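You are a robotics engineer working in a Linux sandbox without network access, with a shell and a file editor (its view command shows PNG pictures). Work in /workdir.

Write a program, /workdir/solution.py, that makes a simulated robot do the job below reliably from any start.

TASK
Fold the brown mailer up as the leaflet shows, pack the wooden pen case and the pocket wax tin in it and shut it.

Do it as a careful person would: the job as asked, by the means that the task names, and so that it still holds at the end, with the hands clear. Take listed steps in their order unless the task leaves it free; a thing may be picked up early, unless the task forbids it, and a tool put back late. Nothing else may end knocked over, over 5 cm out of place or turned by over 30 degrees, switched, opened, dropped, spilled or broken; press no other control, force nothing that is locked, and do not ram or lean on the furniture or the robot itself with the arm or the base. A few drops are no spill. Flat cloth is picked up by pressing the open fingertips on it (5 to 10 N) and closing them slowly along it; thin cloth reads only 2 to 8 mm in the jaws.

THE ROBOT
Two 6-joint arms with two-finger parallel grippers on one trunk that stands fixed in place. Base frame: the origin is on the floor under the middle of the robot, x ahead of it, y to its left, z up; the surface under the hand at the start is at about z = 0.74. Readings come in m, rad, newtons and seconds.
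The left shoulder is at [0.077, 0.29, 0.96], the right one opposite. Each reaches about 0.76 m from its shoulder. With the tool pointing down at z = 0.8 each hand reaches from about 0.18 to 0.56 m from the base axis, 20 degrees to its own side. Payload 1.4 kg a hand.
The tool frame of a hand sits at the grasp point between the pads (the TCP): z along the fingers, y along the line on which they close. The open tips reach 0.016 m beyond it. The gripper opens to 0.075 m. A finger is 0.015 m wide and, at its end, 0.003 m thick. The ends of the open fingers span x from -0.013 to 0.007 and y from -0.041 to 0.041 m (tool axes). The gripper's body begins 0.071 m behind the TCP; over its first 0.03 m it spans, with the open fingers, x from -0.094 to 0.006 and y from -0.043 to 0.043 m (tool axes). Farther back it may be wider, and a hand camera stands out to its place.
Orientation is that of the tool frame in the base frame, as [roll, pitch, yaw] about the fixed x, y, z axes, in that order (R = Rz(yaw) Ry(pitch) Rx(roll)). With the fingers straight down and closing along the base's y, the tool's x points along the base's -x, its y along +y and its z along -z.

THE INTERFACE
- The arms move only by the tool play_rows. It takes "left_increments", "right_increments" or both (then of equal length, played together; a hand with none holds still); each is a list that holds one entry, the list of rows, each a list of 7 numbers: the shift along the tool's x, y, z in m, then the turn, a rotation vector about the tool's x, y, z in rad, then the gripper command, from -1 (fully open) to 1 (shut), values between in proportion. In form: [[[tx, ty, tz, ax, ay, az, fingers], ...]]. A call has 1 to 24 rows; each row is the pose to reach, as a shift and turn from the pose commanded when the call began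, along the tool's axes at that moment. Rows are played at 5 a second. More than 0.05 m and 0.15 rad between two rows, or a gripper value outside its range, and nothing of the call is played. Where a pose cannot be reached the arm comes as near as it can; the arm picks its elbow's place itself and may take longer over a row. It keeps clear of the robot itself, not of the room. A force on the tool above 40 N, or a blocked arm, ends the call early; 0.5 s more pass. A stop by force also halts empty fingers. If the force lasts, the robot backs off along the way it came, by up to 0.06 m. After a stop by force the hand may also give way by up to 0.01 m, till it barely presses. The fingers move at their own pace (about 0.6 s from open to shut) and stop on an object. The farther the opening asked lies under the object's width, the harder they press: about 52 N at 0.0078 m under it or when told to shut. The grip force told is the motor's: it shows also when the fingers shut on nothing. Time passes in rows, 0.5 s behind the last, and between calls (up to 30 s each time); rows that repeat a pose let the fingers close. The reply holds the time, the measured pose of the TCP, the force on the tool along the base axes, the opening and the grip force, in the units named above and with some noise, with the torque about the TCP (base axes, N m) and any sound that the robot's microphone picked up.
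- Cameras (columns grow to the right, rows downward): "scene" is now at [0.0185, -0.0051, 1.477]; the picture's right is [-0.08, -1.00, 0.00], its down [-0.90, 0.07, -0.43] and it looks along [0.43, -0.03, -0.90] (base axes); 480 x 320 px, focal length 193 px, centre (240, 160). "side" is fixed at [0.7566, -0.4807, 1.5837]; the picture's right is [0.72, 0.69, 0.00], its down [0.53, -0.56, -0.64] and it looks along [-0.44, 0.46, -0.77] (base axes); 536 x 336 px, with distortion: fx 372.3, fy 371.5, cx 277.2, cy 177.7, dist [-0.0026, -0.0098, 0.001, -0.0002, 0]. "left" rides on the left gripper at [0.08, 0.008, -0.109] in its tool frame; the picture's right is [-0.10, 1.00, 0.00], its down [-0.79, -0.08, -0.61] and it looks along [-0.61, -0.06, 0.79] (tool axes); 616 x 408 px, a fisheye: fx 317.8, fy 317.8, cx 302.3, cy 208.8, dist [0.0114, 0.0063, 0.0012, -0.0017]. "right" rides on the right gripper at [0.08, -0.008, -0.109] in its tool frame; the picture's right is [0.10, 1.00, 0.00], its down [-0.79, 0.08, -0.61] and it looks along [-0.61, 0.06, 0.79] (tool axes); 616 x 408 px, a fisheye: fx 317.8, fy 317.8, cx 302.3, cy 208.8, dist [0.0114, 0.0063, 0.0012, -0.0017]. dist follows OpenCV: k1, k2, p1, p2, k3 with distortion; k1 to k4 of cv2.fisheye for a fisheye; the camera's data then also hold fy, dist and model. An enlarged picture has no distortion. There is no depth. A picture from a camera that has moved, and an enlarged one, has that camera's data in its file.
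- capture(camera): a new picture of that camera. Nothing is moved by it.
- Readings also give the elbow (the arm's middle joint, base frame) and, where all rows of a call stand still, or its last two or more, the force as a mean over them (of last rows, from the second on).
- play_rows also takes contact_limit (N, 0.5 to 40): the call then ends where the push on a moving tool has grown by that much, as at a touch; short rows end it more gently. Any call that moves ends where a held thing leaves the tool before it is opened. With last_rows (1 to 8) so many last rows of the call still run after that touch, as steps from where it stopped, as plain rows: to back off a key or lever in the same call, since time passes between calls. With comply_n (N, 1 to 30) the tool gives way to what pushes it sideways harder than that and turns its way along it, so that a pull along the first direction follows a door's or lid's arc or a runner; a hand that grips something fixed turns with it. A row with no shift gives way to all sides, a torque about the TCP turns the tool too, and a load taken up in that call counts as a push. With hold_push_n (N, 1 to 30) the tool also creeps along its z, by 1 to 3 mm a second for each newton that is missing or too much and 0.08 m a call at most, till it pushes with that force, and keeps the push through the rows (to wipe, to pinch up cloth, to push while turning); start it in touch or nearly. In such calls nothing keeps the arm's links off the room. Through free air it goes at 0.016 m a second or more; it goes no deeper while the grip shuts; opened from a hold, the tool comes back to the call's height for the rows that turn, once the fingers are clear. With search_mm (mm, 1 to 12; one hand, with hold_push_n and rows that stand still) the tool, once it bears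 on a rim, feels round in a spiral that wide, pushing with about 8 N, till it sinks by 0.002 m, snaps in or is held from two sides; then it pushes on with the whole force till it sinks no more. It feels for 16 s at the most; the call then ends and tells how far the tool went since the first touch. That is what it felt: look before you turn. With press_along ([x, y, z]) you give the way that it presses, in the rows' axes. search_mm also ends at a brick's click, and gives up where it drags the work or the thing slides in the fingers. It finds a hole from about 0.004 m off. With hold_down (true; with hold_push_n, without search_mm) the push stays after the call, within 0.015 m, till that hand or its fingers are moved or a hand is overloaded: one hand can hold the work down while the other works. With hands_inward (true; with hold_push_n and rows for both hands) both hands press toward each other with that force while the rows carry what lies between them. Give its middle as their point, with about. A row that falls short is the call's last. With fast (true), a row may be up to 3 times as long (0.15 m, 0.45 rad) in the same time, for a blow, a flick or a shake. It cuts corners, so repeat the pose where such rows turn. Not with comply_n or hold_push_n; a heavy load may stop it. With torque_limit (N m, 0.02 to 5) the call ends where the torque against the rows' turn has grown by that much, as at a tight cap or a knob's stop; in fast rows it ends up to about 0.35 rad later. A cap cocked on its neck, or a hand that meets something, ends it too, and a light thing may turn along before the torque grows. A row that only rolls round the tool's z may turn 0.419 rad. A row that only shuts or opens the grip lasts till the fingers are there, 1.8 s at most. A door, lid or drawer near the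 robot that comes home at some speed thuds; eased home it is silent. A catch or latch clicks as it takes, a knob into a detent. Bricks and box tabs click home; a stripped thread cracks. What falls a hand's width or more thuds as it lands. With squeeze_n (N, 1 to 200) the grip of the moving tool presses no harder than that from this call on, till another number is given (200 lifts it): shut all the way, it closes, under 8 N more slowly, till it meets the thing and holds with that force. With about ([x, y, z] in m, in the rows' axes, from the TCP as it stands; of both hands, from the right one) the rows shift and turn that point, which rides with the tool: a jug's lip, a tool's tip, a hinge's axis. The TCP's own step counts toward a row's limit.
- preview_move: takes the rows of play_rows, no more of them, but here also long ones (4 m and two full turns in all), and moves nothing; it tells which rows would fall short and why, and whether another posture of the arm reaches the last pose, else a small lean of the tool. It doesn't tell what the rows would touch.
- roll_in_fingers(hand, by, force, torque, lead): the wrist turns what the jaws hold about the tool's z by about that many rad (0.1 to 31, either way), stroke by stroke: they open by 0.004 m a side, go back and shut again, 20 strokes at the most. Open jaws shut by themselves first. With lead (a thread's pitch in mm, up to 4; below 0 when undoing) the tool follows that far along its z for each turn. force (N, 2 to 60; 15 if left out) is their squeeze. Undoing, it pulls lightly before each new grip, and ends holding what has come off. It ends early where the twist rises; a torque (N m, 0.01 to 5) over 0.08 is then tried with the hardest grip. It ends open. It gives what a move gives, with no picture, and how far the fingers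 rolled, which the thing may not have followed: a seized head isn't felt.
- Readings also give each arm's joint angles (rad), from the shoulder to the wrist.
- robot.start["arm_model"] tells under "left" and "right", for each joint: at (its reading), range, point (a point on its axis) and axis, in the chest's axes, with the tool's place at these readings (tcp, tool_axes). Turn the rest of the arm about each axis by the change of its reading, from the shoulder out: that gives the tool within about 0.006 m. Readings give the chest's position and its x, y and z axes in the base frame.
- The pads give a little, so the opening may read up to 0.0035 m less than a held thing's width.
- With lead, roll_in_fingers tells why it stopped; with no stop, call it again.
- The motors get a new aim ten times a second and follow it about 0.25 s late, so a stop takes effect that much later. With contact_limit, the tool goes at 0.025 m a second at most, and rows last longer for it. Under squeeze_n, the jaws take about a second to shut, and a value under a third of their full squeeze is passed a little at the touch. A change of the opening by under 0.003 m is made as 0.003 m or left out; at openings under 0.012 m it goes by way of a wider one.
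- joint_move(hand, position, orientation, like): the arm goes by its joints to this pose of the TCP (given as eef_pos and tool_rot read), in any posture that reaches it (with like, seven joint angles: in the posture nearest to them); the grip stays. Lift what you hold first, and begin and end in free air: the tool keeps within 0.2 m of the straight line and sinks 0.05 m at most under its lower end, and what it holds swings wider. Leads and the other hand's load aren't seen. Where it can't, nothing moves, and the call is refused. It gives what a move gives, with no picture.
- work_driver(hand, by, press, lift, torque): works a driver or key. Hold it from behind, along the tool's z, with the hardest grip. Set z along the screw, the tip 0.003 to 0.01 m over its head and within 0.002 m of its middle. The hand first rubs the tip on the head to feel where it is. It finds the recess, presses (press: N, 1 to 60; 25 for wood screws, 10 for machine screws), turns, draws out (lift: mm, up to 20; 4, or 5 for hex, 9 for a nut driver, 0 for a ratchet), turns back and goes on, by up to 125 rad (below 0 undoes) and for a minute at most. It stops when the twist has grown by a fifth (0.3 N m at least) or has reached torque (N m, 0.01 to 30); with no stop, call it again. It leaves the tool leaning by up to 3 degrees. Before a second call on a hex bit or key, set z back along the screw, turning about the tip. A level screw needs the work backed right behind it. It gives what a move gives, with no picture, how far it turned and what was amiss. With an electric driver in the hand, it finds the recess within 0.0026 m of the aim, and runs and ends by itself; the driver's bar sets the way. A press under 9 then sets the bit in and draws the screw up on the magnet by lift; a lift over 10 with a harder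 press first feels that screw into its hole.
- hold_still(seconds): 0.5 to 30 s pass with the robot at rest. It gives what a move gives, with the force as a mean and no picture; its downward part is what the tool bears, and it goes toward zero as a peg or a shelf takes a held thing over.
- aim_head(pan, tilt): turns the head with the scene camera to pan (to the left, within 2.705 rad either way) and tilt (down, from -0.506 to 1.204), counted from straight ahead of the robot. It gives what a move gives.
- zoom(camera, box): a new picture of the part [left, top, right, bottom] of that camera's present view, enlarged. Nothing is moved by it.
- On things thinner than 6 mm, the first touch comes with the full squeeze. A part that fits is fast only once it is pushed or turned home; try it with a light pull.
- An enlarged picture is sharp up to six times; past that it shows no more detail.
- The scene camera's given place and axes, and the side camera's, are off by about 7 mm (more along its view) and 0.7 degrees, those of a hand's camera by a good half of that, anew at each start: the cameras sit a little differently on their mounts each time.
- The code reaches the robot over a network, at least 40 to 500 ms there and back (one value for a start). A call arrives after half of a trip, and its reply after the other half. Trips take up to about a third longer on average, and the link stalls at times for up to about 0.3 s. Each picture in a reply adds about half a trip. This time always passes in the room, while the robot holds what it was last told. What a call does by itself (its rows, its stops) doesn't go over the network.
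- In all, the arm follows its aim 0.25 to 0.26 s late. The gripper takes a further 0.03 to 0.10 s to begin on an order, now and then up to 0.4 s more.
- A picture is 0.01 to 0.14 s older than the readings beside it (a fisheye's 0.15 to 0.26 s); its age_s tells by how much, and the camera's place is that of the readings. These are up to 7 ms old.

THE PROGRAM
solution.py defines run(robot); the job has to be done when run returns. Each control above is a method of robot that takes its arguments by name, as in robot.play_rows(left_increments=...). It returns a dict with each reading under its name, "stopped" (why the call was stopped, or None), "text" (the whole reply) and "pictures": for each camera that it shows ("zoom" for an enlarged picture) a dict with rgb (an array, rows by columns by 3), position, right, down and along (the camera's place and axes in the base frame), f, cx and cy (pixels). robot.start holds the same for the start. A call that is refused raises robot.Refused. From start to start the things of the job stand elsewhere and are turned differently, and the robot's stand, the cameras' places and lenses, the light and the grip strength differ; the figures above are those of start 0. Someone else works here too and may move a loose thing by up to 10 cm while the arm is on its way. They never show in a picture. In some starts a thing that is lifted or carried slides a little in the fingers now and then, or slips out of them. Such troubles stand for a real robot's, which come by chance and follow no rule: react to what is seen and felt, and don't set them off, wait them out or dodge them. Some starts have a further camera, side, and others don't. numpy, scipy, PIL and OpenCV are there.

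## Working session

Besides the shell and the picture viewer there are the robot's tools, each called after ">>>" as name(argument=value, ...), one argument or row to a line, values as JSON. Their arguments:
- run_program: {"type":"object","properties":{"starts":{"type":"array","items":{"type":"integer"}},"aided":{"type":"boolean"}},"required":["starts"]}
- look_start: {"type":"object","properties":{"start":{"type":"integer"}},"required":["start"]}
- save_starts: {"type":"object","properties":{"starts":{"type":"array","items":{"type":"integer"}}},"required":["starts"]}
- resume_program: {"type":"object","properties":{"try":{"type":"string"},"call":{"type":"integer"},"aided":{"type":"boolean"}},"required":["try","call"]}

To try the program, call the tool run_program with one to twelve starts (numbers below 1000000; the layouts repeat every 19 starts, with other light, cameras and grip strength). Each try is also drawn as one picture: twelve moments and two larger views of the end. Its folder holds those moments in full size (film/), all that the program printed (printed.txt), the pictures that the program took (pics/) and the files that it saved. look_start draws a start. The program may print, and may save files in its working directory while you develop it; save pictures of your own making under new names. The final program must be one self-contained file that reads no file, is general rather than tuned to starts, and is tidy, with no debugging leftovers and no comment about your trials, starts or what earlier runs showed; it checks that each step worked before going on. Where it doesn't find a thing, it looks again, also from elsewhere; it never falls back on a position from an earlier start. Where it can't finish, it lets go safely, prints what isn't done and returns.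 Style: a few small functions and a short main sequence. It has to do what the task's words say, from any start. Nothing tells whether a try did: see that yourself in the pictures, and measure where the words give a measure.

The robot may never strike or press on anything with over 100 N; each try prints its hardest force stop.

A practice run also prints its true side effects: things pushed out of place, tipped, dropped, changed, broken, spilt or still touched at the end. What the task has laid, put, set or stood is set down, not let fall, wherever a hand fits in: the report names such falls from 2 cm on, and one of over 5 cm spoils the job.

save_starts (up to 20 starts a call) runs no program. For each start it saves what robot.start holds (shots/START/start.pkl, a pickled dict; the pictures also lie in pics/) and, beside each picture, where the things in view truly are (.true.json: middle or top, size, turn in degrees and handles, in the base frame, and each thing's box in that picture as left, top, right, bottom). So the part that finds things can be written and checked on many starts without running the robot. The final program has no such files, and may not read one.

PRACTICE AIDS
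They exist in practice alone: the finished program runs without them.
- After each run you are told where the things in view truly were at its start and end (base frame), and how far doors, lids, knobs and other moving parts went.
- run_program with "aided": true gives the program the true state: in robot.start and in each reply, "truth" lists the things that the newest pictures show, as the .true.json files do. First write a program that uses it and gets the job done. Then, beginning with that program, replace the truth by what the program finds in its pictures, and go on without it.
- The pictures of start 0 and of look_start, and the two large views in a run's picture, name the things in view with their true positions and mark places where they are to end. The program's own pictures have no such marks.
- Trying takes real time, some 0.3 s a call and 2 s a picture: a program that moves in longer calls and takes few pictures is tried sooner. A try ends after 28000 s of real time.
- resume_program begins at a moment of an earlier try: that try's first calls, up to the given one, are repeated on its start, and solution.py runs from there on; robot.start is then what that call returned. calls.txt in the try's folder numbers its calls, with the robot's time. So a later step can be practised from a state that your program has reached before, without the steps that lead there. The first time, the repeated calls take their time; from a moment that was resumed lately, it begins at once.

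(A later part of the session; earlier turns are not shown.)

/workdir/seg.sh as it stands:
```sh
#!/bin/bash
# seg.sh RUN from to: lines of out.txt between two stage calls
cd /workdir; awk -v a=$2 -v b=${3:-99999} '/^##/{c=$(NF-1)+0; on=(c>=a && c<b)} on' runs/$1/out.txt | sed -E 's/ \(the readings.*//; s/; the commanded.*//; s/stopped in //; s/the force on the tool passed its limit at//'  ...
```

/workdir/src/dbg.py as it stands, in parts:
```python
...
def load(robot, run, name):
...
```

```bash
cd /workdir && grep -E '^[0-9]+ item|^frame|^\[' runs/088_start43/out.txt | head -3; ./seg.sh 088_start43 170 250 | cut -c1-125;  ./seg.sh 088_start43 395 470 | cut -c1-125; ./seg.sh 088_start43 542 582 | cut -c1-125
```

```text
[ 7.3 -9.1 10.7  3.   8.2 21.6] [ 2.7 -5.1  1.3]
[-21.1  -6.1  23.5  24.3   4.4  54.5] [-3.   1.6 -5.6]
frame [-5.3 -2.3] -0.6445133265374892
## lifting the front call 171 t=241
179 pressed r 71,-90,-5 e -7,-2,-8 F -4,3,29 w74 g0  box-0,+0,+0
180 gripped r 71,-92,-5 e -6,-4,-9 F -3,1,29 w66 g10  box-0,-2,+0
183 lean r 73,-63,9 e -5,15,-17 F 3,3,18 w19 g0  box-1,-4,+0
186 open r 78,-76,95 e 0,2,-1 F 1,-1,-3 w29 g0  box-1,-5,-1
190 LOOK  box-0,-6,-1 
## moving call 190 t=280
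194 dragged 0 -7 l -12,256,5 e 0,-3,2 F 4,2,10 w0 g43 lid=-2 tuck=1 box-1,+1,-0 tilt1
194 dragged 0 -7 r 22,-101,4 e -1,0,1 F -8,-1,7 w0 g42  box-1,+1,-0 tilt1
195 dragged 2 -6 l -12,256,5 e 3,-4,2 F 3,1,7 w0 g43  box-1,+1,-0 tilt1
195 dragged 0 -7 r 22,-101,4 e -4,0,1 F -8,0,8 w0 g43  box-1,+1,-0 tilt1
196 dragged 3 -7 l -12,256,5 e 6,-4,2 F 4,1,7 w0 g43  box-1,+1,-0 tilt1
196 dragged 2 -7 r 22,-101,3 e -9,0,0 F -9,0,10 w0 g42  box-1,+1,-0 tilt1
197 dragged 5 -7 l -13,255,5 e 10,-5,2 F 6,1,5 w0 g42  box+0,+1,+1 tilt1
197 dragged 5 -7 r 24,-101,3 e -13,0,0 F -8,0,10 w0 g42  box+0,+1,+1 tilt1
198 dragged 8 -8 l -14,255,6 e 13,-5,3 F 5,1,4 w0 g43  box+4,+0,+1 tilt1
198 dragged 9 -6 r 30,-102,3 e -13,0,0 F -9,-1,9 w0 g42  box+4,+0,+1 tilt1
199 dragged 11 -9 l -18,254,6 e 16,-5,3 F 6,1,3 w0 g43  box+6,-1,+2 tilt1
199 dragged 11 -6 r 35,-102,3 e -13,0,0 F -8,0,9 w0 g42  box+6,-1,+2 tilt1
200 dragged 14 -10 l -21,253,6 e 17,-5,3 F 5,0,3 w0 g43  box+8,-1,+4 tilt1
200 dragged 12 -6 r 39,-103,4 e -12,-1,1 F -9,0,7 w0 g42  box+8,-1,+4 tilt1
201 dragged 16 -11 l -24,252,5 e 19,-5,2 F 6,0,4 w0 g42  box+9,-2,+4 tilt1
201 dragged 12 -6 r 42,-103,3 e -11,-1,0 F -9,-1,9 w0 g42  box+9,-2,+4 tilt1
207 LOOK tuck7   
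## lifting the front call 207 t=303
215 pressed r 65,-91,-4 e -4,-3,-7 F -2,2,28 w74 g0 tuck~10 box-1,+1,-0
216 gripped r 64,-93,-5 e -5,-4,-9 F -5,-1,28 w63 g12  box-1,-1,-0
219 lean r 70,-77,21 e 1,1,-4 F 3,-3,23 w57 g11 front=43 box-1,-1,-0
222 open r 72,-82,98 e 3,-3,3 F 0,-1,-2 w67 g0 front=16 box-1,-0,-0
226 LOOK front1/16   
## lifting the front call 226 t=339
234 pressed r 62,-91,-5 e -7,-3,-8 F -2,3,28 w74 g0 lid~-0 box-2,+2,-0
235 gripped r 62,-92,-5 e -7,-4,-8 F -4,-1,28 w61 g11  box-1,-2,-0
238 lean r 68,-76,20 e -1,2,-4 F 3,-3,24 w56 g11 front=59 box-1,-2,-0
241 open r 72,-79,95 e 3,-1,1 F 1,0,-2 w66 g0 front=26 box-0,-0,+1
245 LOOK front28   
## the front wall call 245 t=376
252 hold l 29,35,2 e 1,-1,0 F -2,1,22 w0 g43  box-0,-0,-0
258 under r 57,-99,5 e -1,0,-1 F 4,-2,-3 w0 g33  box-0,-0,-0
261 bend 9 142 r 51,-22,30 e -7,0,-1 F 0,-5,11 w0 g32 lfe=-11 rfe=-11 front=140 box-0,-0,-0
262 bend 13 145 r 51,-20,28 e -8,1,-3 F 1,-6,13 w0 g32 lfe=-17 rfe=-17 front=143 box-0,-0,-0
264 dwell r 52,-21,31 e -7,0,1 F -1,-3,2 w0 g33  box-0,-0,-0
265 out r 60,-90,34 e 2,-3,-2 F -5,1,2 w0 g32 lfe=-7 rfe=-7 front=84 box+1,-0,-0
272 LOOK front86   
## the left side wall call 402 t=739
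406 tipped l -71,-59,65 e -9,-2,0 F 0,2,5 w2 g56 lo=35 front=91 box-36,-4,+1 tilt35
412 rocked l -26,-57,159 e 4,1,1 F 0,2,-2 w40 g0 lo=14 back=64 front=84 box-2,-0,+1
416 LOOK front82 lo14   
## the left side wall call 416 t=765
423 hold r 40,-3,2 e -1,-3,-2 F 0,-2,23 w0 g39  box-1,-1,-0
428 upright l -126,61,128 e -1,1,-1 F -1,-5,-2 w0 g42 lw=12 back=90 box-1,-1,-0
434 under l -194,-3,5 e 0,-4,-1 F -3,3,-4 w0 g42 lo=16 lw~2 back=80 box-1,-1,-0
436 over l -94,-3,51 e 2,-4,-9 F -1,0,5 w56 g0 li=51 lt=72 lo=91 lbe=96 lfe=95 box-1,-1,-0
437 down l -87,-2,8 e 1,-3,-8 F 0,-2,3 w36 g1 li=86 lt=68 lo=88 lbe=89 lfe=89 box-1,-1,-0
438 low l -88,-4,9 e -1,-4,-9 F 2,4,-3 w32 g0 li=92 lt=66 box-1,-1,-0
443 pinched l -102,1,15 e -4,1,-1 F -3,-4,2 w9 g32 li=114 lo=90 back=82 box-3,+2,-1
447 press l -100,0,13 e -3,0,-3 F 0,0,19 w9 g31 tuck=19 box-2,+6,-0
448 roll 5 l -99,0,13 e 1,0,-7 F -6,-3,14 w9 g34  box-2,+6,-0
449 roll 8 l -95,2,13 e 8,2,-7 F -6,-2,13 w10 g36 li=113 box+4,+8,-0
450 roll 11 l -90,3,13 e 15,3,-8 F -7,-1,14 w10 g26 lt=68 box+10,+9,-0
451 roll 14 l -89,3,13 e 19,3,-8 F -5,0,12 w12 g27 li=109 lt=71 box+12,+9,-0
452 roll 17 l -90,3,13 e 20,3,-9 F -5,-1,14 w14 g28 li=107 lt=73 box+12,+9,-0
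453 roll 20 l -90,4,13 e 21,4,-9 F -5,-2,14 w17 g27 li=106 lt=75 box+13,+10,-0
454 roll 23 l -91,4,12 e 22,4,-10 F -4,0,13 w20 g25  box+13,+10,-0
455 roll 26 l -92,3,12 e 24,3,-11 F -6,-1,14 w22 g28 li=103 lt=77 box+13,+9,-0
456 roll 29 l -93,3,12 e 25,3,-11 F -4,-1,14 w25 g26  box+13,+9,-0
457 roll 32 l -93,2,13 e 27,2,-12 F -7,-3,15 w27 g28  box+13,+9,+1
458 upright l -94,-3,8 e 4,-3,-13 F 4,6,5 w9 g20 li=106 lt=74 box+5,-1,-1 tilt1
459 eased l -99,0,14 e -2,0,-7 F 0,0,-4 w9 g22  box+0,-1,-1 tilt1
462 away l -105,4,138 e 4,4,4 F 1,0,-2 w75 g0  box-1,-0,-1
466 LOOK back83 lo90 lt84 li102   
## the left side wall call 466 t=855
473 !! heard: click, click
473 hold l -95,-5,62 e 0,-1,-1 F 0,-1,25 w0 g41 li=91 lt=89 back=88 front=88 box-1,-1,+1
474 topped l -95,2,127 e 0,6,4 F 0,0,-2 w0 g41  box-1,-1,+1
478 LOOK front87 back87 lt25 q89  
## packing the pen case call 542 t=996
544 item pen case 0.78 421,-437,740 in box 428,20,0 89 err -15,-58,0 tilt 0
549 round r 427,30,15 e -1,7,6 F 1,-6,17 w75 g0  box-1,-1,-0
550 gripped r 430,21,1 e 2,-2,-8 F 0,-1,9 w0 g4  box-1,-1,-0
TROUBLE the pen case is not in the jaws
557 LOOK tuck18   
558 item pen case 0.43 354,16,743 in box -26,-41,3 4 err -81,416,-6 tilt 90
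560 item pen case 0.52 656,-46,740 in box 39,260,0 -176 err 220,354,-9 tilt 90
563 item pen case 0.73 722,-149,740 in box 142,325,0 110 err 286,251,-9 tilt 90
## packing the pen case call 563 t=1025
569 item pen case 0.51 756,-130,740 in box 124,359,0 94 err 320,270,-9 tilt 90
TROUBLE the pen case is no longer where it was
576 LOOK   
577 item pen case 0.43 352,16,743 in box -26,-43,3 4 err -83,416,-6 tilt 90
579 item pen case 0.50 656,-54,740 in box 47,260,0 -176 err 221,346,-9 tilt 90
582 item pen case 0.72 708,-149,740 in box 142,311,0 110 err 272,251,-9 tilt 90
```

```bash
cd /workdir && python3 - <<'E'
import pickle,cv2,numpy as np
L=pickle.load(open('/workdir/runs/088_start43/log.pkl','rb'))
t=[]
for e in L:
    if 536<=e['n']<=563:
        for k,p in e['pictures'].items():
            print(e['n'],k,p.get('age_s'),e['things']['wooden pen case']['centre'],e['things']['wooden pen case']['yaw'],e['things']['wooden pen case']['tilt'])
            if e['n'] in (542,544,559,560,561,563): t.append(cv2.resize(np.uint8(p['rgb']),(600,400)))
t=(t+[t[0]*0]*6)[:6]
cv2.imwrite('my/a.png',np.vstack([np.hstack(t[:2]),np.hstack(t[2:4]),np.hstack(t[4:6])])[...,::-1])
E
grep -h -A1 -E '^[0-9]+ lean' runs/08[0-38]*/out.txt | grep -E 'lean|open' | awk '/lean/{w=$9; g=$10; m=$0; sub(/.*(tuck|front)=/,"",m); sub(/ .*/,"",m); if ($0 !~ /(tuck|front)=/) m="-"; printf "%s %s max%s | ", w,g,m}'
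```

```text
539 zoom 0.03 [0.442, -0.431, 0.749] 2.0 0
540 zoom 0.024 [0.442, -0.431, 0.749] 2.0 0
541 scene 0.05 [0.442, -0.431, 0.749] 2.0 0
542 zoom 0.045 [0.442, -0.431, 0.749] 2.0 0
544 right 0.209 [0.446, -0.375, 0.749] 1.0 0
557 zoom 0.039 [0.446, -0.396, 0.758] -3.0 90
558 zoom 0.037 [0.446, -0.396, 0.758] -3.0 90
559 scene 0.029 [0.446, -0.396, 0.758] -3.0 90
560 zoom 0.051 [0.446, -0.396, 0.758] -3.0 90
562 left 0.204 [0.446, -0.396, 0.758] -3.0 90
w54 g2 max48 | w55 g0 max15 | w51 g10 max45 | w57 g14 max44 | w25 g0 max- | w26 g0 max- | w54 g1 max47 | w57 g15 max43 | w53 g2 max45 | w57 g14 max44 | w51 g14 max45 | w41 g0 max15 | w52 g3 max47 | w57 g14 max43 | w55 g2 max48 | w57 g14 max43 | w52 g1 max45 | w49 g0 max14 | w51 g5 max44 | w51 g14 max45 | w57 g13 max43 | w51 g2 max45 | w57 g5 max43 | w51 g15 max45 | w43 g0 max14 | w51 g15 max44 | w57 g11 max44 | w53 g2 max46 | w57 g10 max43 | w54 g2 max46 | w57 g15 max43 | w52 g3 max45 | w48 g6 max66 | w57 g15 max43 | w16 g0 max116 | w18 g0 max116 | w12 g0 max122 | w10 g2 max127 | w51 g11 max45 | w51 g0 max14 | w56 g14 max57 | w53 g2 max46 | w57 g16 max43 | w52 g2 max46 | w19 g0 max- | w57 g11 max43 | w56 g11 max59 | w52 g3 max56 | w57 g4 max49 | w57 g6 max44 | w55 g2 max48 | w55 g0 max14 | w51 g13 max44 | w44 g0 max10 | w56 g13 max54 | w52 g12 max68 | 
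```

View /workdir/my/a.png

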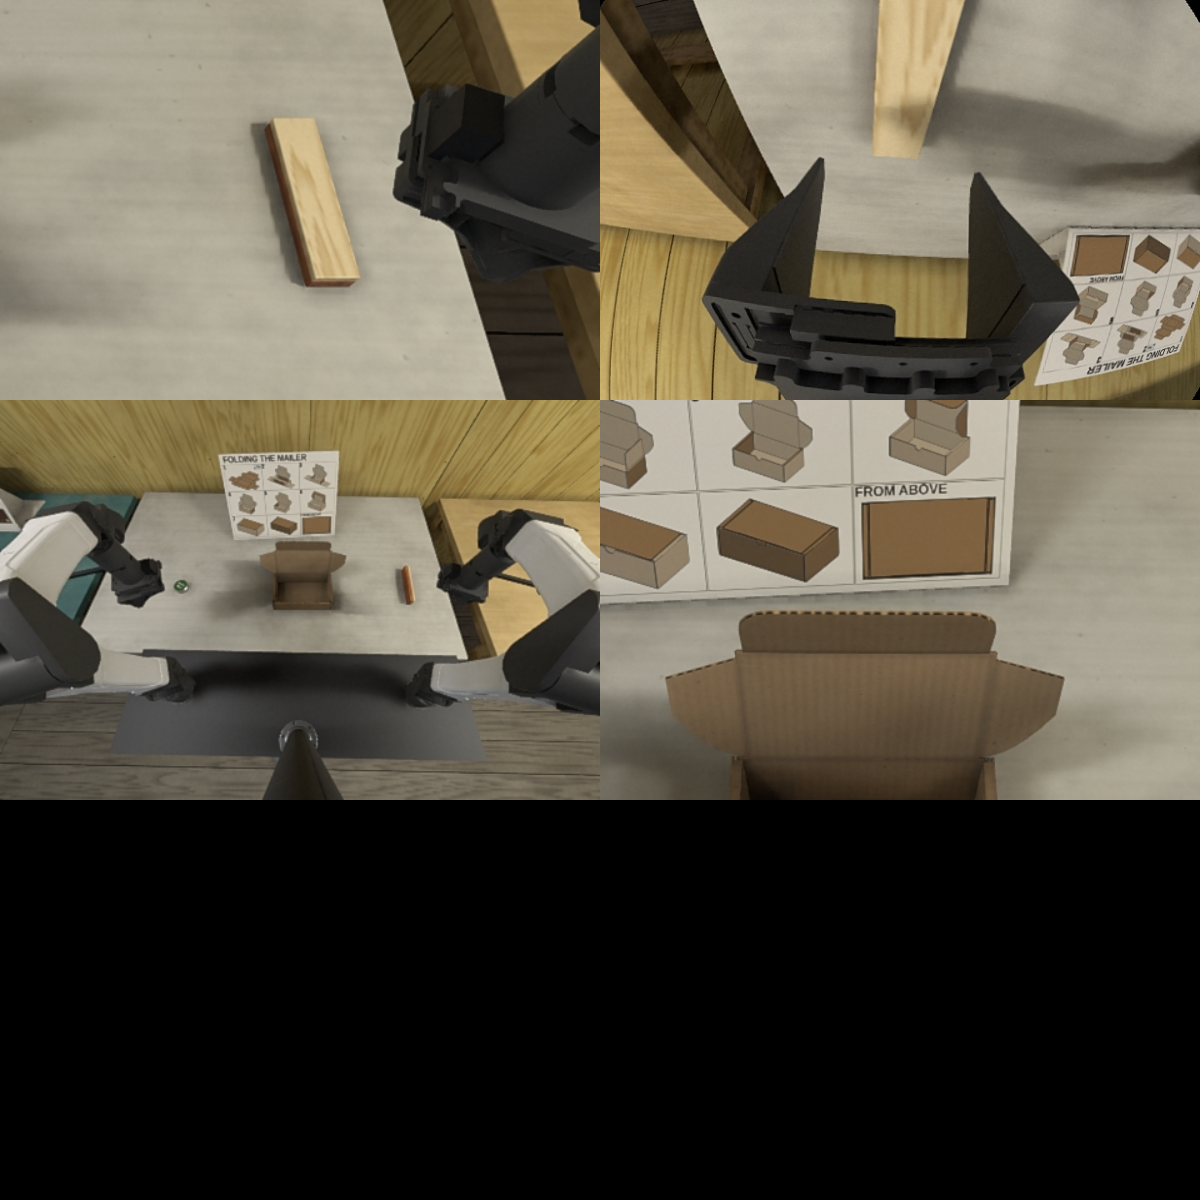

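```bash
cd /workdir && wc -l src/*.py solution.py && cat mk.sh extra.txt res.sh && cat src/main.py
```

```text
    59 src/aid.py
    50 src/box.py
    51 src/calib.py
    28 src/cam.py
   143 src/dbg.py
    21 src/e10.py
    36 src/e11.py
    18 src/e12.py
    20 src/e13.py
    18 src/e14.py
    14 src/e15.py
    11 src/e16.py
    31 src/e5.py
    21 src/e6.py
    13 src/e7.py
    28 src/e8.py
    23 src/e9.py
    95 src/flat.py
   457 src/fold.py
    78 src/geo.py
    35 src/go.py
    30 src/items.py
    57 src/kin.py
   123 src/lid.py
   126 src/look.py
   104 src/main.py
   148 src/pack.py
     6 src/res.py
   157 src/rig.py
   130 src/track.py
  1844 solution.py
  3975 total
#!/bin/bash
cd /workdir/src; out=/workdir/solution.py; : > $out
for f in geo kin cam box flat rig calib fold $(cat ../extra.txt 2>/dev/null) "$@"; do cat $f.py >> $out; printf '\n\n' >> $out; done
python3 -m py_compile $out
track items look pack lid main
#!/bin/bash
# res.sh 'RUN:CALL:stop step[:python]' ... : build a solution that resumes at any of these (matched by the robot's time)
cd /workdir; python3 - "$@" <<'P'
import sys,re
ent={}; files=[]
for a in sys.argv[1:]:
    if ':' not in a: files.append(a); continue
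    run,call,stop,*code=a.split(':',3)
    t=[float(l.split()[1]) for l in open(f'runs/{run}/calls.txt') if l.split()[0]==call][0]
    ent[t]=(run,int(call),stop,code[0] if code else '')
open('src/res.py','w').write(f'''ENT = {ent!r}
def run(robot):
    global STOP_AT
    run, call, stop, code = ENT[min(ENT, key=lambda t: abs(t - robot.start['time']))]
    STOP_AT = (stop,); say('resume', run, call, robot.start['time']); exec(code, globals())
    guarded(load(robot, run, call), main)
''')
import os; os.system('./mk.sh dbg go '+' '.join(files)+' res')
P
# ---------------------------------------------------------------- the job

def attempt(rig, what, act, *arguments):
    stage(rig, what)
    try:
        act(rig, *arguments)
    except (Trouble, rig.robot.Refused) as trouble:
        say('TROUBLE', trouble)
        recover(rig)
    rest(rig)
    look(rig)


def bring(rig):
    """Slides the mailer to the place where it is worked on, if it isn't there."""
    for _ in range(8):
        distance, angle = gap(rig.box, rig.box if rig.goal is None else rig.goal)
        if distance < 16 + 12 * bool(rig.latched) and angle < 6 + 3 * bool(rig.latched) or rig.angles['lid'] > 10:
            return
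        attempt(rig, 'moving', carry if rig.angles['front'] > 40 else drag)
    raise Unfinished('moving the mailer into reach')


def until(rig, what, done, act, *arguments, tries=5):
    """Repeats a step, with a new look after each attempt, till it is seen to be done."""
    for _ in range(tries):
        bring(rig)
        if done():
            return
        attempt(rig, what, act, *arguments)
    if not done():
        raise Unfinished(what)


def clear_table(rig):
    for name in WIDTH:
        until(rig, f'setting the {name} aside', lambda: not in_the_way(rig, name), set_aside, name)


def raise_wall(rig, arm, wall, flap, act):
    """Raises a long wall. Where that leaves it lying, its flap is pried up anew."""
    for _ in range(5):
        until(rig, f'lifting the {flap}', lambda: max(rig.angles[flap], rig.angles[wall]) > 9, pry, arm, flap)
        bring(rig)
        attempt(rig, f'the {wall} wall', act, arm)
        if rig.angles[wall] > 72:
            return
        if rig.angles[wall] < 25:
            rig.angles.update({wall: 0, flap: 0})
    raise Unfinished(f'the {wall} wall')


def raise_walls(rig):
    """Turns the blank's lid toward one hand, where both long walls are in reach, and raises them."""
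    back = rig.left if abs(heading(rig.box)) < 90 else rig.right
    if once(rig, 'R'):
        x = apply(rig.box, RIM)[:, 0]
        rig.goal = pose([np.clip(x.max() - 240, 345, 395), -70 * back.side, TABLE], rot('z', 90 - 90 * back.side))
        rig.free = np.clip(x.min() + 10, 265, 290), min(x.max() - 60, 500)
    bring(rig)
    rig.loose = {'tuck'}
    until(rig, 'lifting the tuck', lambda: rig.angles['tuck'] > 9, pry, back, 'tuck')
    rig.loose |= {'front'}
    if 'F' not in rig.finished: raise_wall(rig, rig.other(back), 'front', 'front', raise_front)
    rig.finished.add('F')
    rig.loose |= {'back', 'lid'}
    raise_wall(rig, back, 'back', 'tuck', raise_back)


def fold_sides(rig):
    """Turns the mailer's front toward the robot, folds the ears in, and then each side wall over them."""
    rig.goal = pose([388, 0, TABLE], rot('z', -90))
    for arm in rig.arms:
        ears = {f'{arm.name} {wall} ear' for wall in ('front', 'back')}
        rig.loose = {'front', 'back'} | ears
        until(rig, f'the {arm.name} ears', lambda: min(rig.angles[ear] for ear in ears) > 76, turn_ears, arm)
    for arm in rig.arms:
        rig.loose = {'front', 'back'} | {f'{arm.name} {part}' for part in ('outer', 'top', 'inner')}
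        until(rig, f'the {arm.name} side wall', lambda: arm.name in rig.latched and rig.angles[arm.name + ' outer'] > 80,
              finish_side, arm, tries=7)
    rig.angles.update(front=89, back=89)
    rig.loose = {'lid', 'tuck'}


def pack_both(rig):
    until(rig, 'packing the pen case', lambda: packed(rig, 'pen case'), pack, 'pen case', tries=6)
    until(rig, 'making room for the tin', lambda: room_made(rig), push_back, rig.right)
    until(rig, 'packing the tin', lambda: packed(rig, 'tin'), pack, 'tin', tries=6)


def close(rig):
    until(rig, 'the tuck', lambda: rig.angles['tuck'] > 45, crease_tuck, rig.left)
    for arm in rig.arms:
        rig.loose = {'lid', 'tuck', arm.name + ' wing'}
        until(rig, f'the {arm.name} wing', lambda: rig.angles[arm.name + ' wing'] > 86, crease_wing, arm)
    rig.loose = {'lid', 'tuck'}
    until(rig, 'keeping the tin clear of the tuck', lambda: packed(rig, 'tin'), pack, 'tin')
    until(rig, 'shutting the lid', lambda: rig.angles['lid'] > 80, shut_lid, rig.right, tries=2)


def job(rig):
    for step in (start_up, clear_table, raise_walls, fold_sides, pack_both, close):
        if step.__name__ not in rig.finished: step(rig)
        rig.finished.add(step.__name__)
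```

```bash
cd /workdir && cat src/fold.py
```

```text
# ---------------------------------------------------------------- moves that all steps use

def held(rig, arm, inward=0, ahead=0, spin=0):
    """A hand's orientation in the mailer's frame, squared to the mailer. With all three zero its fingers point down
    and close from side to side, and its camera faces the robot. Spin turns the camera outward; then the fingers tilt
    away from the robot and toward the other hand."""
    square = rot('z', -90 * round(heading(rig.box) / 90))
    return square @ rot('x', -arm.side * inward) @ rot('y', -ahead) @ rot('z', -arm.side * spin) @ DOWN


def raised(T, mm):
    return pose([0, 0, mm]) @ T


def drawn_back(T, mm):
    return T @ pose([0, 0, -mm])


def lowest(R, y=0):
    """The corner of the fingertip that meets the table first."""
    return np.array([np.interp(R[2, 0], [-0.1, 0.1], [6, -4]), y, 0])


def pad(R, width, way):
    """The tip of the pad of that finger which lies this way from the other."""
    return np.array([1, width / 2 * np.sign(R[:, 1] @ way), 0])


def parked(arm):
    return pose([265, 420 * arm.side, 940], rot('z', -68 * arm.side) @ DOWN)


def park(rig, *arms):
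    paths = {arm: arm.line(parked(arm), pace=42) for arm in arms or rig.arms if gap(arm.aim, parked(arm))[0] > 1}
    if paths:
        rig.play(paths)


def let_up(rig, *arms, height=25):
    for arm in arms:
        arm.force = np.zeros(3)
    rig.play({arm: arm.line(raised(arm.aim, 3), raised(arm.aim, 15), pace=12)
              + steps(raised(arm.aim, 15), raised(arm.aim, height), 25, 1) for arm in arms})


def rest(rig):
    with suppress(Trouble):
        park(rig)
    for arm in rig.arms:
        rig.jump(arm, parked(arm))


def withdraw(rig, arm, mm):
    """Lets go of whatever a hand holds and takes it back and up, clear of the work; tells whether it got there."""
    with suppress(Trouble):
        rig.press(arm, 0)
    with suppress(Trouble):
        rig.grip(arm, 75 * (arm.opening > 1))
    with suppress(Trouble):
        back = drawn_back(arm.aim, mm)
        rig.go(arm, back, raised(back, max(TABLE + 150 - back[2, 3], 1)), pace=20)
        return True


def recover(rig):
    """Takes both hands out of a step that went wrong; the one that holds the mailer down goes last."""
    busy = [arm for arm in sorted(rig.arms, key=lambda arm: arm is rig.holder) if gap(arm.aim, parked(arm))[0] > 30]
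    for mm in (70, 40, 1):
        busy = [arm for arm in busy if not withdraw(rig, arm, mm)]


def hold(rig, arm, spot, R, newtons=18):
    """Presses down on this spot of the mailer with shut fingers."""
    rig.holder, tip = arm, lowest(R)
    T = rig.at(spot + 11 * UP, R, tip)
    rig.go(arm, raised(T, 110), T, width=0)
    rig.settle(arm, 2)
    rig.go(arm, raised(T, -12), pace=5)
    rig.press(arm, 5, tip)
    rig.press(arm, newtons, tip); show(rig, arm, 'hold')


def unhold(rig, arm):
    let_up(rig, arm, height=16)
    rig.go(arm, drawn_back(arm.aim, 95), pace=25)


def clamp(rig, arm, wall='side'):
    """Holds the mailer down by its front wall, or by the finished side wall at the hand's own end."""
    rig.holder = arm
    if wall == 'side':
        T = rig.at([97.3 * arm.u, -20, 35], held(rig, arm, 0, 25))
    else:
        T = rig.at([60 * arm.u, -57.5, 38], held(rig, arm, 25, 0, 90))
    rig.go(arm, raised(T, 110), raised(T, 45), width=40)
    rig.settle(arm, 2)
    rig.go(arm, T, pace=15)
    rig.grip(arm, 0, 30)
    rig.press(arm, 6 if wall == 'side' else 12); show(rig, arm, 'clamp')


def unclamp(rig, arm):
    rig.press(arm, 0)
    rig.grip(arm, 40)
    let_up(rig, arm, height=90)


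def check_grip(arm, width, name):
    if abs(arm.opening - width + 1) > min(5, width / 2):
        raise Trouble(f'the {name} is not in the jaws')


def push(rig, name, angles, spot, R, newtons=0):
    """A row in which the shut fingertips push on this spot of a panel's outer face."""
    M = folded(name, {**rig.angles, **angles})
    p = apply(M, [*spot, -2.5])
    return rig.at([*p[:2], max(p[2], 6)], R), newtons * (rig.box @ M)[:3, 2]


# ---------------------------------------------------------------- bringing the mailer round

def drag(rig):
    """Slides the flat blank toward its goal under one fingertip of each hand, set as far apart as they can be."""
    distance, angle = gap(rig.box, rig.goal)
    end = between(rig.box, rig.goal, min(1, 50 / (angle + 1e-6), 140 / (distance + 1e-6)))
    spots = np.array([(x, y, 3) for x in range(-210, 211, 10) for y in range(-100, 271, 10)
                      if cv2.pointPolygonTest(np.float32(OUTLINE), (x, y), True) > 17])
    tracks = np.array([apply(between(rig.box, end, u), spots) for u in np.linspace(0, 1, 17)])
    beyond = abs(tracks[..., 0] - tracks[..., 0].clip(*rig.free)).max(0)
    paths = {}
    for arm in rig.arms:
        track = tracks[:, np.argmax(arm.side * tracks[8, :, 1] - 5 * beyond - 0.1 * abs(tracks[8, :, 0] - end[0, 3]))]
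        R = rot('x', -12 * arm.side) @ rot('y', -10) @ rot('z', -75 * arm.side) @ DOWN
        paths[arm], arm.width = [pose(p, R) for p in track], 0
    rig.play({arm: arm.line(raised(path[0], 70), raised(path[0], 12), pace=42) for arm, path in paths.items()})
    rig.play({arm: arm.line(path[0], pace=6) for arm, path in paths.items()})
    rig.play({arm: [(path[0], -7 * UP)] * 2 for arm, path in paths.items()})
    leads = {arm: np.zeros(3) for arm in paths}
    for arm, path in paths.items():
        arm.force = arm.force + 3 * unit((path[1] - path[0])[:3, 3])
    for k in range(1, 23, 2):
        rig.play({arm: [pose(leads[arm]) @ T for T in path[k:k + 2] or path[-1:]] for arm, path in paths.items()})
        for arm in rig.arms: show(rig, arm, 'dragged %.0f %.0f' % (np.linalg.norm(leads[arm]), arm.force[2]))
        lags = {arm: (path[min(k + 1, 16)] - arm.now())[:3, 3] * [1, 1, 0] for arm, path in paths.items()}
        if k > 14 and max(map(np.linalg.norm, lags.values())) < 8:
            break
        for arm in rig.arms:
            leads[arm] = (leads[arm] + lags[arm] / 2).clip(-45, 45)
            arm.force[2] = np.clip(arm.force[2] + (arm.felt[2] - 8) / 4, -13, -6)
    rig.play({arm: [(pose(-leads[arm]) @ arm.aim, -4 * UP)] * 2 for arm in paths})
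    rig.box = end
    let_up(rig, *rig.arms, height=60)


def carry(rig):
    """Takes the mailer by its front wall and slides it toward its goal, as far as one grip allows."""
    plans = []
    for arm in [arm for arm in rig.arms if rig.box[1, 1] * arm.side < 0.3]:
        for u in (-1, 1):
            grip = pose([30 * u, -57.5, 35], rot('z', 90 + 90 * u) @ DOWN)
            path = [B @ grip for B in [rig.box] + steps(rig.box, rig.goal, 12, 5)]
            room = np.minimum.accumulate([margin(arm.side, T) for T in path])
            n = max((room > 0.1).sum(), 1)
            plans.append((n + min(room[n - 1], 0.9), arm, path[:n], grip))
    _, arm, path, grip = max(plans, key=lambda plan: plan[0])
    rig.go(arm, raised(path[0], 140), raised(path[0], 45), width=55)
    rig.go(arm, path[0], pace=15)
    rig.grip(arm, 0, 30); show(rig, arm, 'gripped')
    check_grip(arm, 3, 'front wall')
    rig.go(arm, *[raised(T, 4) for T in path], path[-1])
    rig.settle(arm, 3); show(rig, arm, 'carried')
    rig.grip(arm, 40)
    rig.box, rig.angles['front'] = path[-1] @ inv(grip), 87
    let_up(rig, arm, height=140)


# ---------------------------------------------------------------- the front and back walls

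def crease_axes(name):
    """A flat panel's crease: its axis, and the level direction that leads from it out across the panel."""
    axis = np.array([*PANELS[name][2], 0.0])
    return axis, np.cross(UP, axis)


def along(rig, x):
    """The mailer's X of a spot on a long wall that lies this far beyond the working line, away from the robot."""
    return np.sign(rig.box[0, 0]) * (x + np.clip(385 - rig.box[0, 3], 0, 45))


def pry(rig, arm, name, newtons=26):
    """Lifts a flat flap. One fingertip presses the card down beyond the crease; the other stands on the table, grips
    the flap's edge and takes it up as the hand leans in."""
    (axis, out), (x, y) = crease_axes(name), {'tuck': (10, 287), 'front': (30, -119)}[name]
    R = rot(axis, -3.5) @ held(rig, arm, 0, 25)
    tip = lowest(R, -37 * np.sign(R[:, 1] @ out))
    spot = np.array([along(rig, x), y, 0]) - 68 * out
    rig.go(arm, rig.at(spot + 90 * UP, R, tip), rig.at(spot + 12 * UP, R, tip), width=75, squeeze_n=16)
    rig.settle(arm)
    rig.go(arm, rig.at(spot + 3 * UP, R, tip), pace=5)
    rig.press(arm, newtons / 2, tip * [1, -0.3, 1])
    rig.press(arm, newtons, tip * [1, 0.25, 1]); show(rig, arm, 'pressed')
    rig.grip(arm, 0, 16); show(rig, arm, 'gripped')
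    for share in (0.5, 0.75):
        rig.press(arm, newtons, tip * [1, share, 1])
    if arm.opening > 52:
        arm.point = tip = tip * [1, arm.opening / 75, 1]
        p = apply(inv(rig.box) @ arm.aim, tip)
        rig.go(arm, *[rig.at(p, rot(axis, a) @ R, tip) for a in np.linspace(0, 45, 13)[1:]]); show(rig, arm, 'lean')
        rig.angles[name] = 17
    rig.grip(arm, min(arm.opening + 10, 75))
    rig.press(arm, 3, tip)
    let_up(rig, arm, height=70); show(rig, arm, 'open')


def bearing(rig, arm, name):
    """The angle to which the fingertips have pushed this wall."""
    p = apply(inv(rig.box), arm.now()[:3, 3]) - [*PANELS[name][1], 1.5]
    return np.degrees(np.arctan2(p[2], p @ crease_axes(name)[1]))


def overbend(rig, arm, name, row, give):
    """Leans on a wall till it lies far over, and stays there while the crease sets."""
    newtons = 9
    for _ in range(6):
        rig.play({arm: [row(WALL_BEND, newtons)] * 2}); show(rig, arm, 'bend %.0f %.0f' % (newtons, bearing(rig, arm, name)))
        short = WALL_BEND - bearing(rig, arm, name)
        if short < 1.5:
            break
        newtons = min(newtons + short / give, 26)
    rig.play({arm: [row(WALL_BEND, 0.7 * newtons)]})
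    rig.call('hold_still', seconds=10); show(rig, arm, 'dwell')
    rig.play({arm: [row(a) for a in np.linspace(WALL_BEND, 55, 12)]}); show(rig, arm, 'out')


WALL_BEND = 146


def raise_front(rig, arm):
    """The fingers slide under the pried front wall and fold it far over, so that it springs back to upright."""
    def row(a, newtons=0, r=46):
        R = held(rig, arm, np.interp(a, [35, 130], [58, 30]), 5)
        return push(rig, 'front', {'front': a}, (along(rig, 25), -57.5 - r), R, newtons)

    other = rig.other(arm)
    hold(rig, other, (along(rig, -10), 35, 3), held(rig, other, 45, 5))
    rig.go(arm, raised(row(0, r=80)[0], 70), row(0, r=80)[0], width=0)
    rig.settle(arm)
    rig.go(arm, row(0, r=42)[0], pace=10); show(rig, arm, 'under')
    rig.play({arm: [row(a, min(a / 6, 7)) for a in np.linspace(12, WALL_BEND, 24)]})
    overbend(rig, arm, 'front', row, 1.2)
    rig.angles.update({'front': 86, 'left front ear': -13, 'right front ear': -13})
    rig.go(arm, pose(-rig.box[:3, 1] * 30) @ raised(arm.aim, 50), pace=20)
    let_up(rig, other, height=90)


def raise_back(rig, arm):
    """The fingers slide under the pried tuck and lift the lid, then fold the back wall far over."""
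    def lift(a, y=215, newtons=2.0):
        R = held(rig, arm, np.interp(a, [20, 100], [58, 45]), 5)
        return push(rig, 'lid', {'back': a, 'lid': min(a / 3, 9)}, (along(rig, -20), y), R, newtons)

    def row(a, newtons=0):
        R = held(rig, arm, np.interp(a, [80, 150], [58, 35]), 5)
        return push(rig, 'back', {'back': a}, (along(rig, -20), 57.5 + 46), R, newtons)

    other = rig.other(arm)
    hold(rig, other, (along(rig, 35), -12, 3), held(rig, other, 30, 5), 20)
    if rig.angles['back'] < 35:
        rig.go(arm, raised(lift(0, 305)[0], 70), lift(0, 305)[0], width=0)
        rig.settle(arm)
        rig.go(arm, lift(0, 262)[0], pace=10); show(rig, arm, 'under')
        rig.play({arm: [lift(a, np.interp(a, [3, 30], [255, 200])) for a in np.linspace(3, 105, 20)]}); show(rig, arm, 'lifted')
        rig.play({arm: [lift(a, 200, 0) for a in np.linspace(95, 25, 9)]})
    else:
        rig.go(arm, raised(lift(25, 310, 0)[0], 60), lift(15, 310, 0)[0], lift(20, 200, 0)[0], width=0)
    rig.go(arm, row(35)[0], pace=15); show(rig, arm, 'under')
    rig.play({arm: [row(a, np.interp(a, [45, 100, 140], [0, 6, 9])) for a in np.linspace(40, WALL_BEND, 22)]})
    overbend(rig, arm, 'back', row, 0.6)
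    rig.angles.update({'front': 75, 'back': 81, 'lid': -12, 'tuck': 15, 'left back ear': -7, 'right back ear': -7})
    rig.go(arm, pose(rig.box[:3, 1] * 130) @ arm.aim)
    unhold(rig, other)


# ---------------------------------------------------------------- the ears and the side walls

def hold_floor(rig, arm):
    hold(rig, arm, (47 * arm.u, 0, 3), held(rig, arm, 25, 10, 90))


def turn_ear(rig, arm, wall):
    """Pushes an ear round into the box, so far that it springs back to square."""
    name, v = f'{arm.name} {wall} ear', 1 if wall == 'back' else -1

    def row(a, newtons=0):
        u = np.interp(a, [80, 150], [0, 1])
        R = held(rig, arm, *((55 - 5 * u, 25, 45 * u) if wall == 'back' else (36 + 10 * u, 24 - 30 * u, 85)))
        return push(rig, name, {name: a}, (139 * arm.u, np.interp(a, [0, 70], [72, 84]) * v), R, newtons)

    start = pose(rig.box[:3, 1] * (37 + 12 * v) * v) @ row(0)[0]
    rig.go(arm, raised(drawn_back(start, 70), 70), drawn_back(start, 70), start, width=0)
    rig.settle(arm, 3)
    rig.go(arm, row(0)[0], pace=15); show(rig, arm, 'at ear')
    rig.play({arm: [row(a, 1.5) for a in np.linspace(5, 150, 18)]}); show(rig, arm, 'in')
    rig.call('hold_still', seconds=4)
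    rig.play({arm: [row(a) for a in np.linspace(150, 45, 9)]}); show(rig, arm, 'out')
    rig.go(arm, drawn_back(arm.aim, 70), raised(drawn_back(arm.aim, 70), 70))
    rig.angles.update({name: 87, wall: min(rig.angles[wall], 76 if wall == 'front' else 66)})


def turn_ears(rig, arm):
    hold_floor(rig, rig.other(arm))
    for wall in ('back', 'front'):
        if rig.angles[f'{arm.name} {wall} ear'] < 76:
            turn_ear(rig, arm, wall)
    unhold(rig, rig.other(arm))


def rock(rig, arm):
    """Takes the mailer by its front wall and tips it toward the hand's own end, so that the table bends that side up."""
    grip = pose([30 * arm.u, -57.5, 28], held(rig, arm, 5, 0, 90))
    path = [rig.box @ about(np.array([100.7 * arm.u, 0, 0]), 'y', a * arm.u) @ grip for a in np.linspace(0, 38, 8)]
    rig.go(arm, raised(path[0], 150), raised(path[0], 50), width=55)
    rig.go(arm, path[0], pace=15)
    rig.grip(arm, 0)
    rig.play({arm: [(T, -3 * UP) for T in path + path[-1:] * 4]}); show(rig, arm, 'tipped')
    rig.play({arm: [(T, 0 * UP) for T in path[::-1]]})
    rig.settle(arm, 2)
    rig.grip(arm, 40)
    let_up(rig, arm, height=130); show(rig, arm, 'rocked')
    rig.angles.update({'front': 87, arm.name + ' outer': 14})


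def right_back(rig, arm):
    """Nudges the lid's wing from behind till the back wall stands upright."""
    name, R = arm.name + ' wing', held(rig, arm, 58, 0, 50)
    rows = [push(rig, name, {'back': a}, (125 * arm.u, 185), R)[0] for a in np.linspace(rig.angles['back'] - 10, 94, 8)]
    rig.go(arm, raised(drawn_back(rows[0], 70), 40), drawn_back(rows[0], 70), rows[0], width=0)
    rig.go(arm, *rows, pace=12)
    rig.settle(arm, 2); show(rig, arm, 'upright')
    rig.go(arm, rows[-3], drawn_back(rows[-3], 80))


def rolled(rig, arm, a, newtons=0, x=None):
    """A row in which the inner fingertip has rolled a side wall through this angle in all."""
    end, over = arm.name, np.interp(a, [0, 115, 270], [0, 25, 180])
    top = min(0.9 * over, 90)
    M = folded(end + ' inner', {end + ' outer': a - over, end + ' top': top, end + ' inner': over - top})
    p = apply(M, [(x or np.interp(a, [190, 235], [194, 222])) * arm.u, 0, 0])
    R = held(rig, arm, np.interp(a, [20, 115, 180], [58, 35, 0]), np.interp(a, [20, 115], [5, 25]))
    width = np.interp(a, [70, 115, 185, 215, 245], [0, 60, 56, 54, 36])
    force = (rig.box @ M)[:3, 2] if a < 186 else -UP
    return rig.at([*p[:2], max(p[2], 6)], R, pad(R, width, [-arm.u, 0, 0])), newtons * force, width


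def roll_flat_side(rig, arm):
    """The fingers slide under a side, raise it and fold its inner wall over the ears."""
    start = rolled(rig, arm, 0, x=250)[0]
    rig.go(arm, raised(start, 70), start, width=0, squeeze_n=200)
    rig.settle(arm)
    rig.go(arm, rolled(rig, arm, 3)[0], pace=12); show(rig, arm, 'under')
    rig.play({arm: [rolled(rig, arm, a, np.interp(a, [0, 30, 100, 135], [0, 2, 2, 6.5])) for a in np.linspace(8, 190, 36)]})


def roll_curled_side(rig, arm):
    """Raises a side that has sprung back out: the jaws reach round its curl, and the lower one pushes."""
    name = arm.name + ' outer'

    def row(a, newtons=0):
        R = held(rig, arm, np.interp(a, [50, 92], [58, 35]), np.interp(a, [50, 92], [5, 20]))
        M = folded(name, {name: a})
        p = apply(M, [146 * arm.u, 0, -1])
        return rig.at([*p[:2], max(p[2], 7)], R, pad(R, 72, [arm.u, 0, 0])), newtons * (rig.box @ M)[:3, 2], 72

    first = max(rig.angles[name] - 12, 0)
    start = pose(rig.box[:3, 0] * 45 * arm.u) @ row(first)[0]
    rig.go(arm, raised(start, 70), start, width=72, squeeze_n=200)
    rig.settle(arm)
    rig.go(arm, row(first)[0], pace=12); show(rig, arm, 'round')
    rig.play({arm: [row(a, np.interp(a, [first, 90], [0, 4])) for a in np.linspace(first, 92, 14)]}); show(rig, arm, 'raised')
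    end, force, width = rolled(rig, arm, 205, 4)
    rig.play({arm: [(T, force, width) for T in steps(arm.aim, end, 6, 4)]})


def astride(rig, arm, z, inward=0, roll=0):
    """The hand's pose with a finger on each face of a side wall; roll tips it inward about the wall's top."""
    T = pose([(97.3 - inward) * arm.u, 0, z], held(rig, arm, 0, 25))
    return rig.box @ about(np.array([102 * arm.u, 0, 62]), 'y', -roll * arm.u) @ T


def pinch_side(rig, arm):
    arm.force = np.zeros(3)
    rig.go(arm, astride(rig, arm, 16), width=18)
    rig.settle(arm, 3, 2)
    rig.grip(arm, 0, 25); show(rig, arm, 'pinched')
    if arm.opening > 11.5:
        rig.grip(arm, 0, 50); show(rig, arm, 'pinched')
        rig.grip(arm, 15)
        rig.grip(arm, 0, 25); show(rig, arm, 'pinched')


def seat(rig, arm):
    """Tips the jaws on a pinched wall, so that the inner one draws the tabs down into their slots."""
    inward = np.sign(arm.aim[:3, 1] @ rig.box[:3, 0]) * -arm.u
    rig.press(arm, 15); show(rig, arm, 'press')
    for roll in range(5, 33, 3):
        if rig.clicks < 2:
            arm.point = np.array([0, 3.5 * min(roll, 20) * inward, 0])
            rig.go(arm, astride(rig, arm, 21, 0, roll), pace=8); show(rig, arm, 'roll %d' % roll)
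    arm.point = np.zeros(3)
    rig.go(arm, astride(rig, arm, 21), pace=12); show(rig, arm, 'upright')
    rig.press(arm, 3); show(rig, arm, 'eased')
    rig.grip(arm, 20)
    rig.play({arm: [(astride(rig, arm, 21 + 3 * u, -12 * u), 0 * UP, 20 + 55 * u) for u in np.linspace(0, 1, 8)]})
    let_up(rig, arm, height=110); show(rig, arm, 'away')


def fold_side(rig, arm):
    other, angles = rig.other(arm), rig.angles
    second = other.name in rig.latched
    clamp(rig, other) if second else hold_floor(rig, other)
    if not second and angles['back'] < 88:
        right_back(rig, arm)
    rig.clicks = 0
    curled = angles[arm.name + ' top'] + angles[arm.name + ' inner'] > 60
    roll_curled_side(rig, arm) if curled else roll_flat_side(rig, arm); show(rig, arm, 'over')
    angles.update({'back': 86, arm.name + ' outer': 90, arm.name + ' top': 80, arm.name + ' inner': 100})
    rig.play({arm: [rolled(rig, arm, a, np.interp(a, [195, 235], [6, 4])) for a in np.linspace(205 if curled else 194, 245, 14)]}); show(rig, arm, 'down')
    rig.go(arm, astride(rig, arm, 18, 10), width=32); show(rig, arm, 'low')
    if not second:
        rig.press(other, 9, other.point)
    pinch_side(rig, arm)
    (unclamp if second else unhold)(rig, other)
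    park(rig, other)
    seat(rig, arm)


def press_side(rig, arm):
    """Presses a side wall's top down flat; tabs that haven't clicked yet do so now."""
    hold(rig, arm, (96 * arm.u, -4, 64), held(rig, arm, 0, 8, 90), 22)
    if rig.clicks < 2:
        rig.press(arm, 28, arm.point)
    let_up(rig, arm, height=60); show(rig, arm, 'topped')
    if rig.clicks < 2:
        rig.go(arm, astride(rig, arm, 110), astride(rig, arm, 70), width=35)
        rig.settle(arm, 2)
        rig.go(arm, astride(rig, arm, 26), pace=15)
        pinch_side(rig, arm)
        seat(rig, arm)
    else:
        rig.latched.add(arm.name)


def finish_side(rig, arm):
    """Does what a side wall needs next."""
    edge = apply(folded(arm.name + ' inner', rig.angles), [228.6 * arm.u, 0, 0])
    flat = edge[2] < 16 and abs(edge[0]) > 200
    (rock if flat else fold_side if rig.angles[arm.name + ' outer'] < 80 else press_side)(rig, arm)
```

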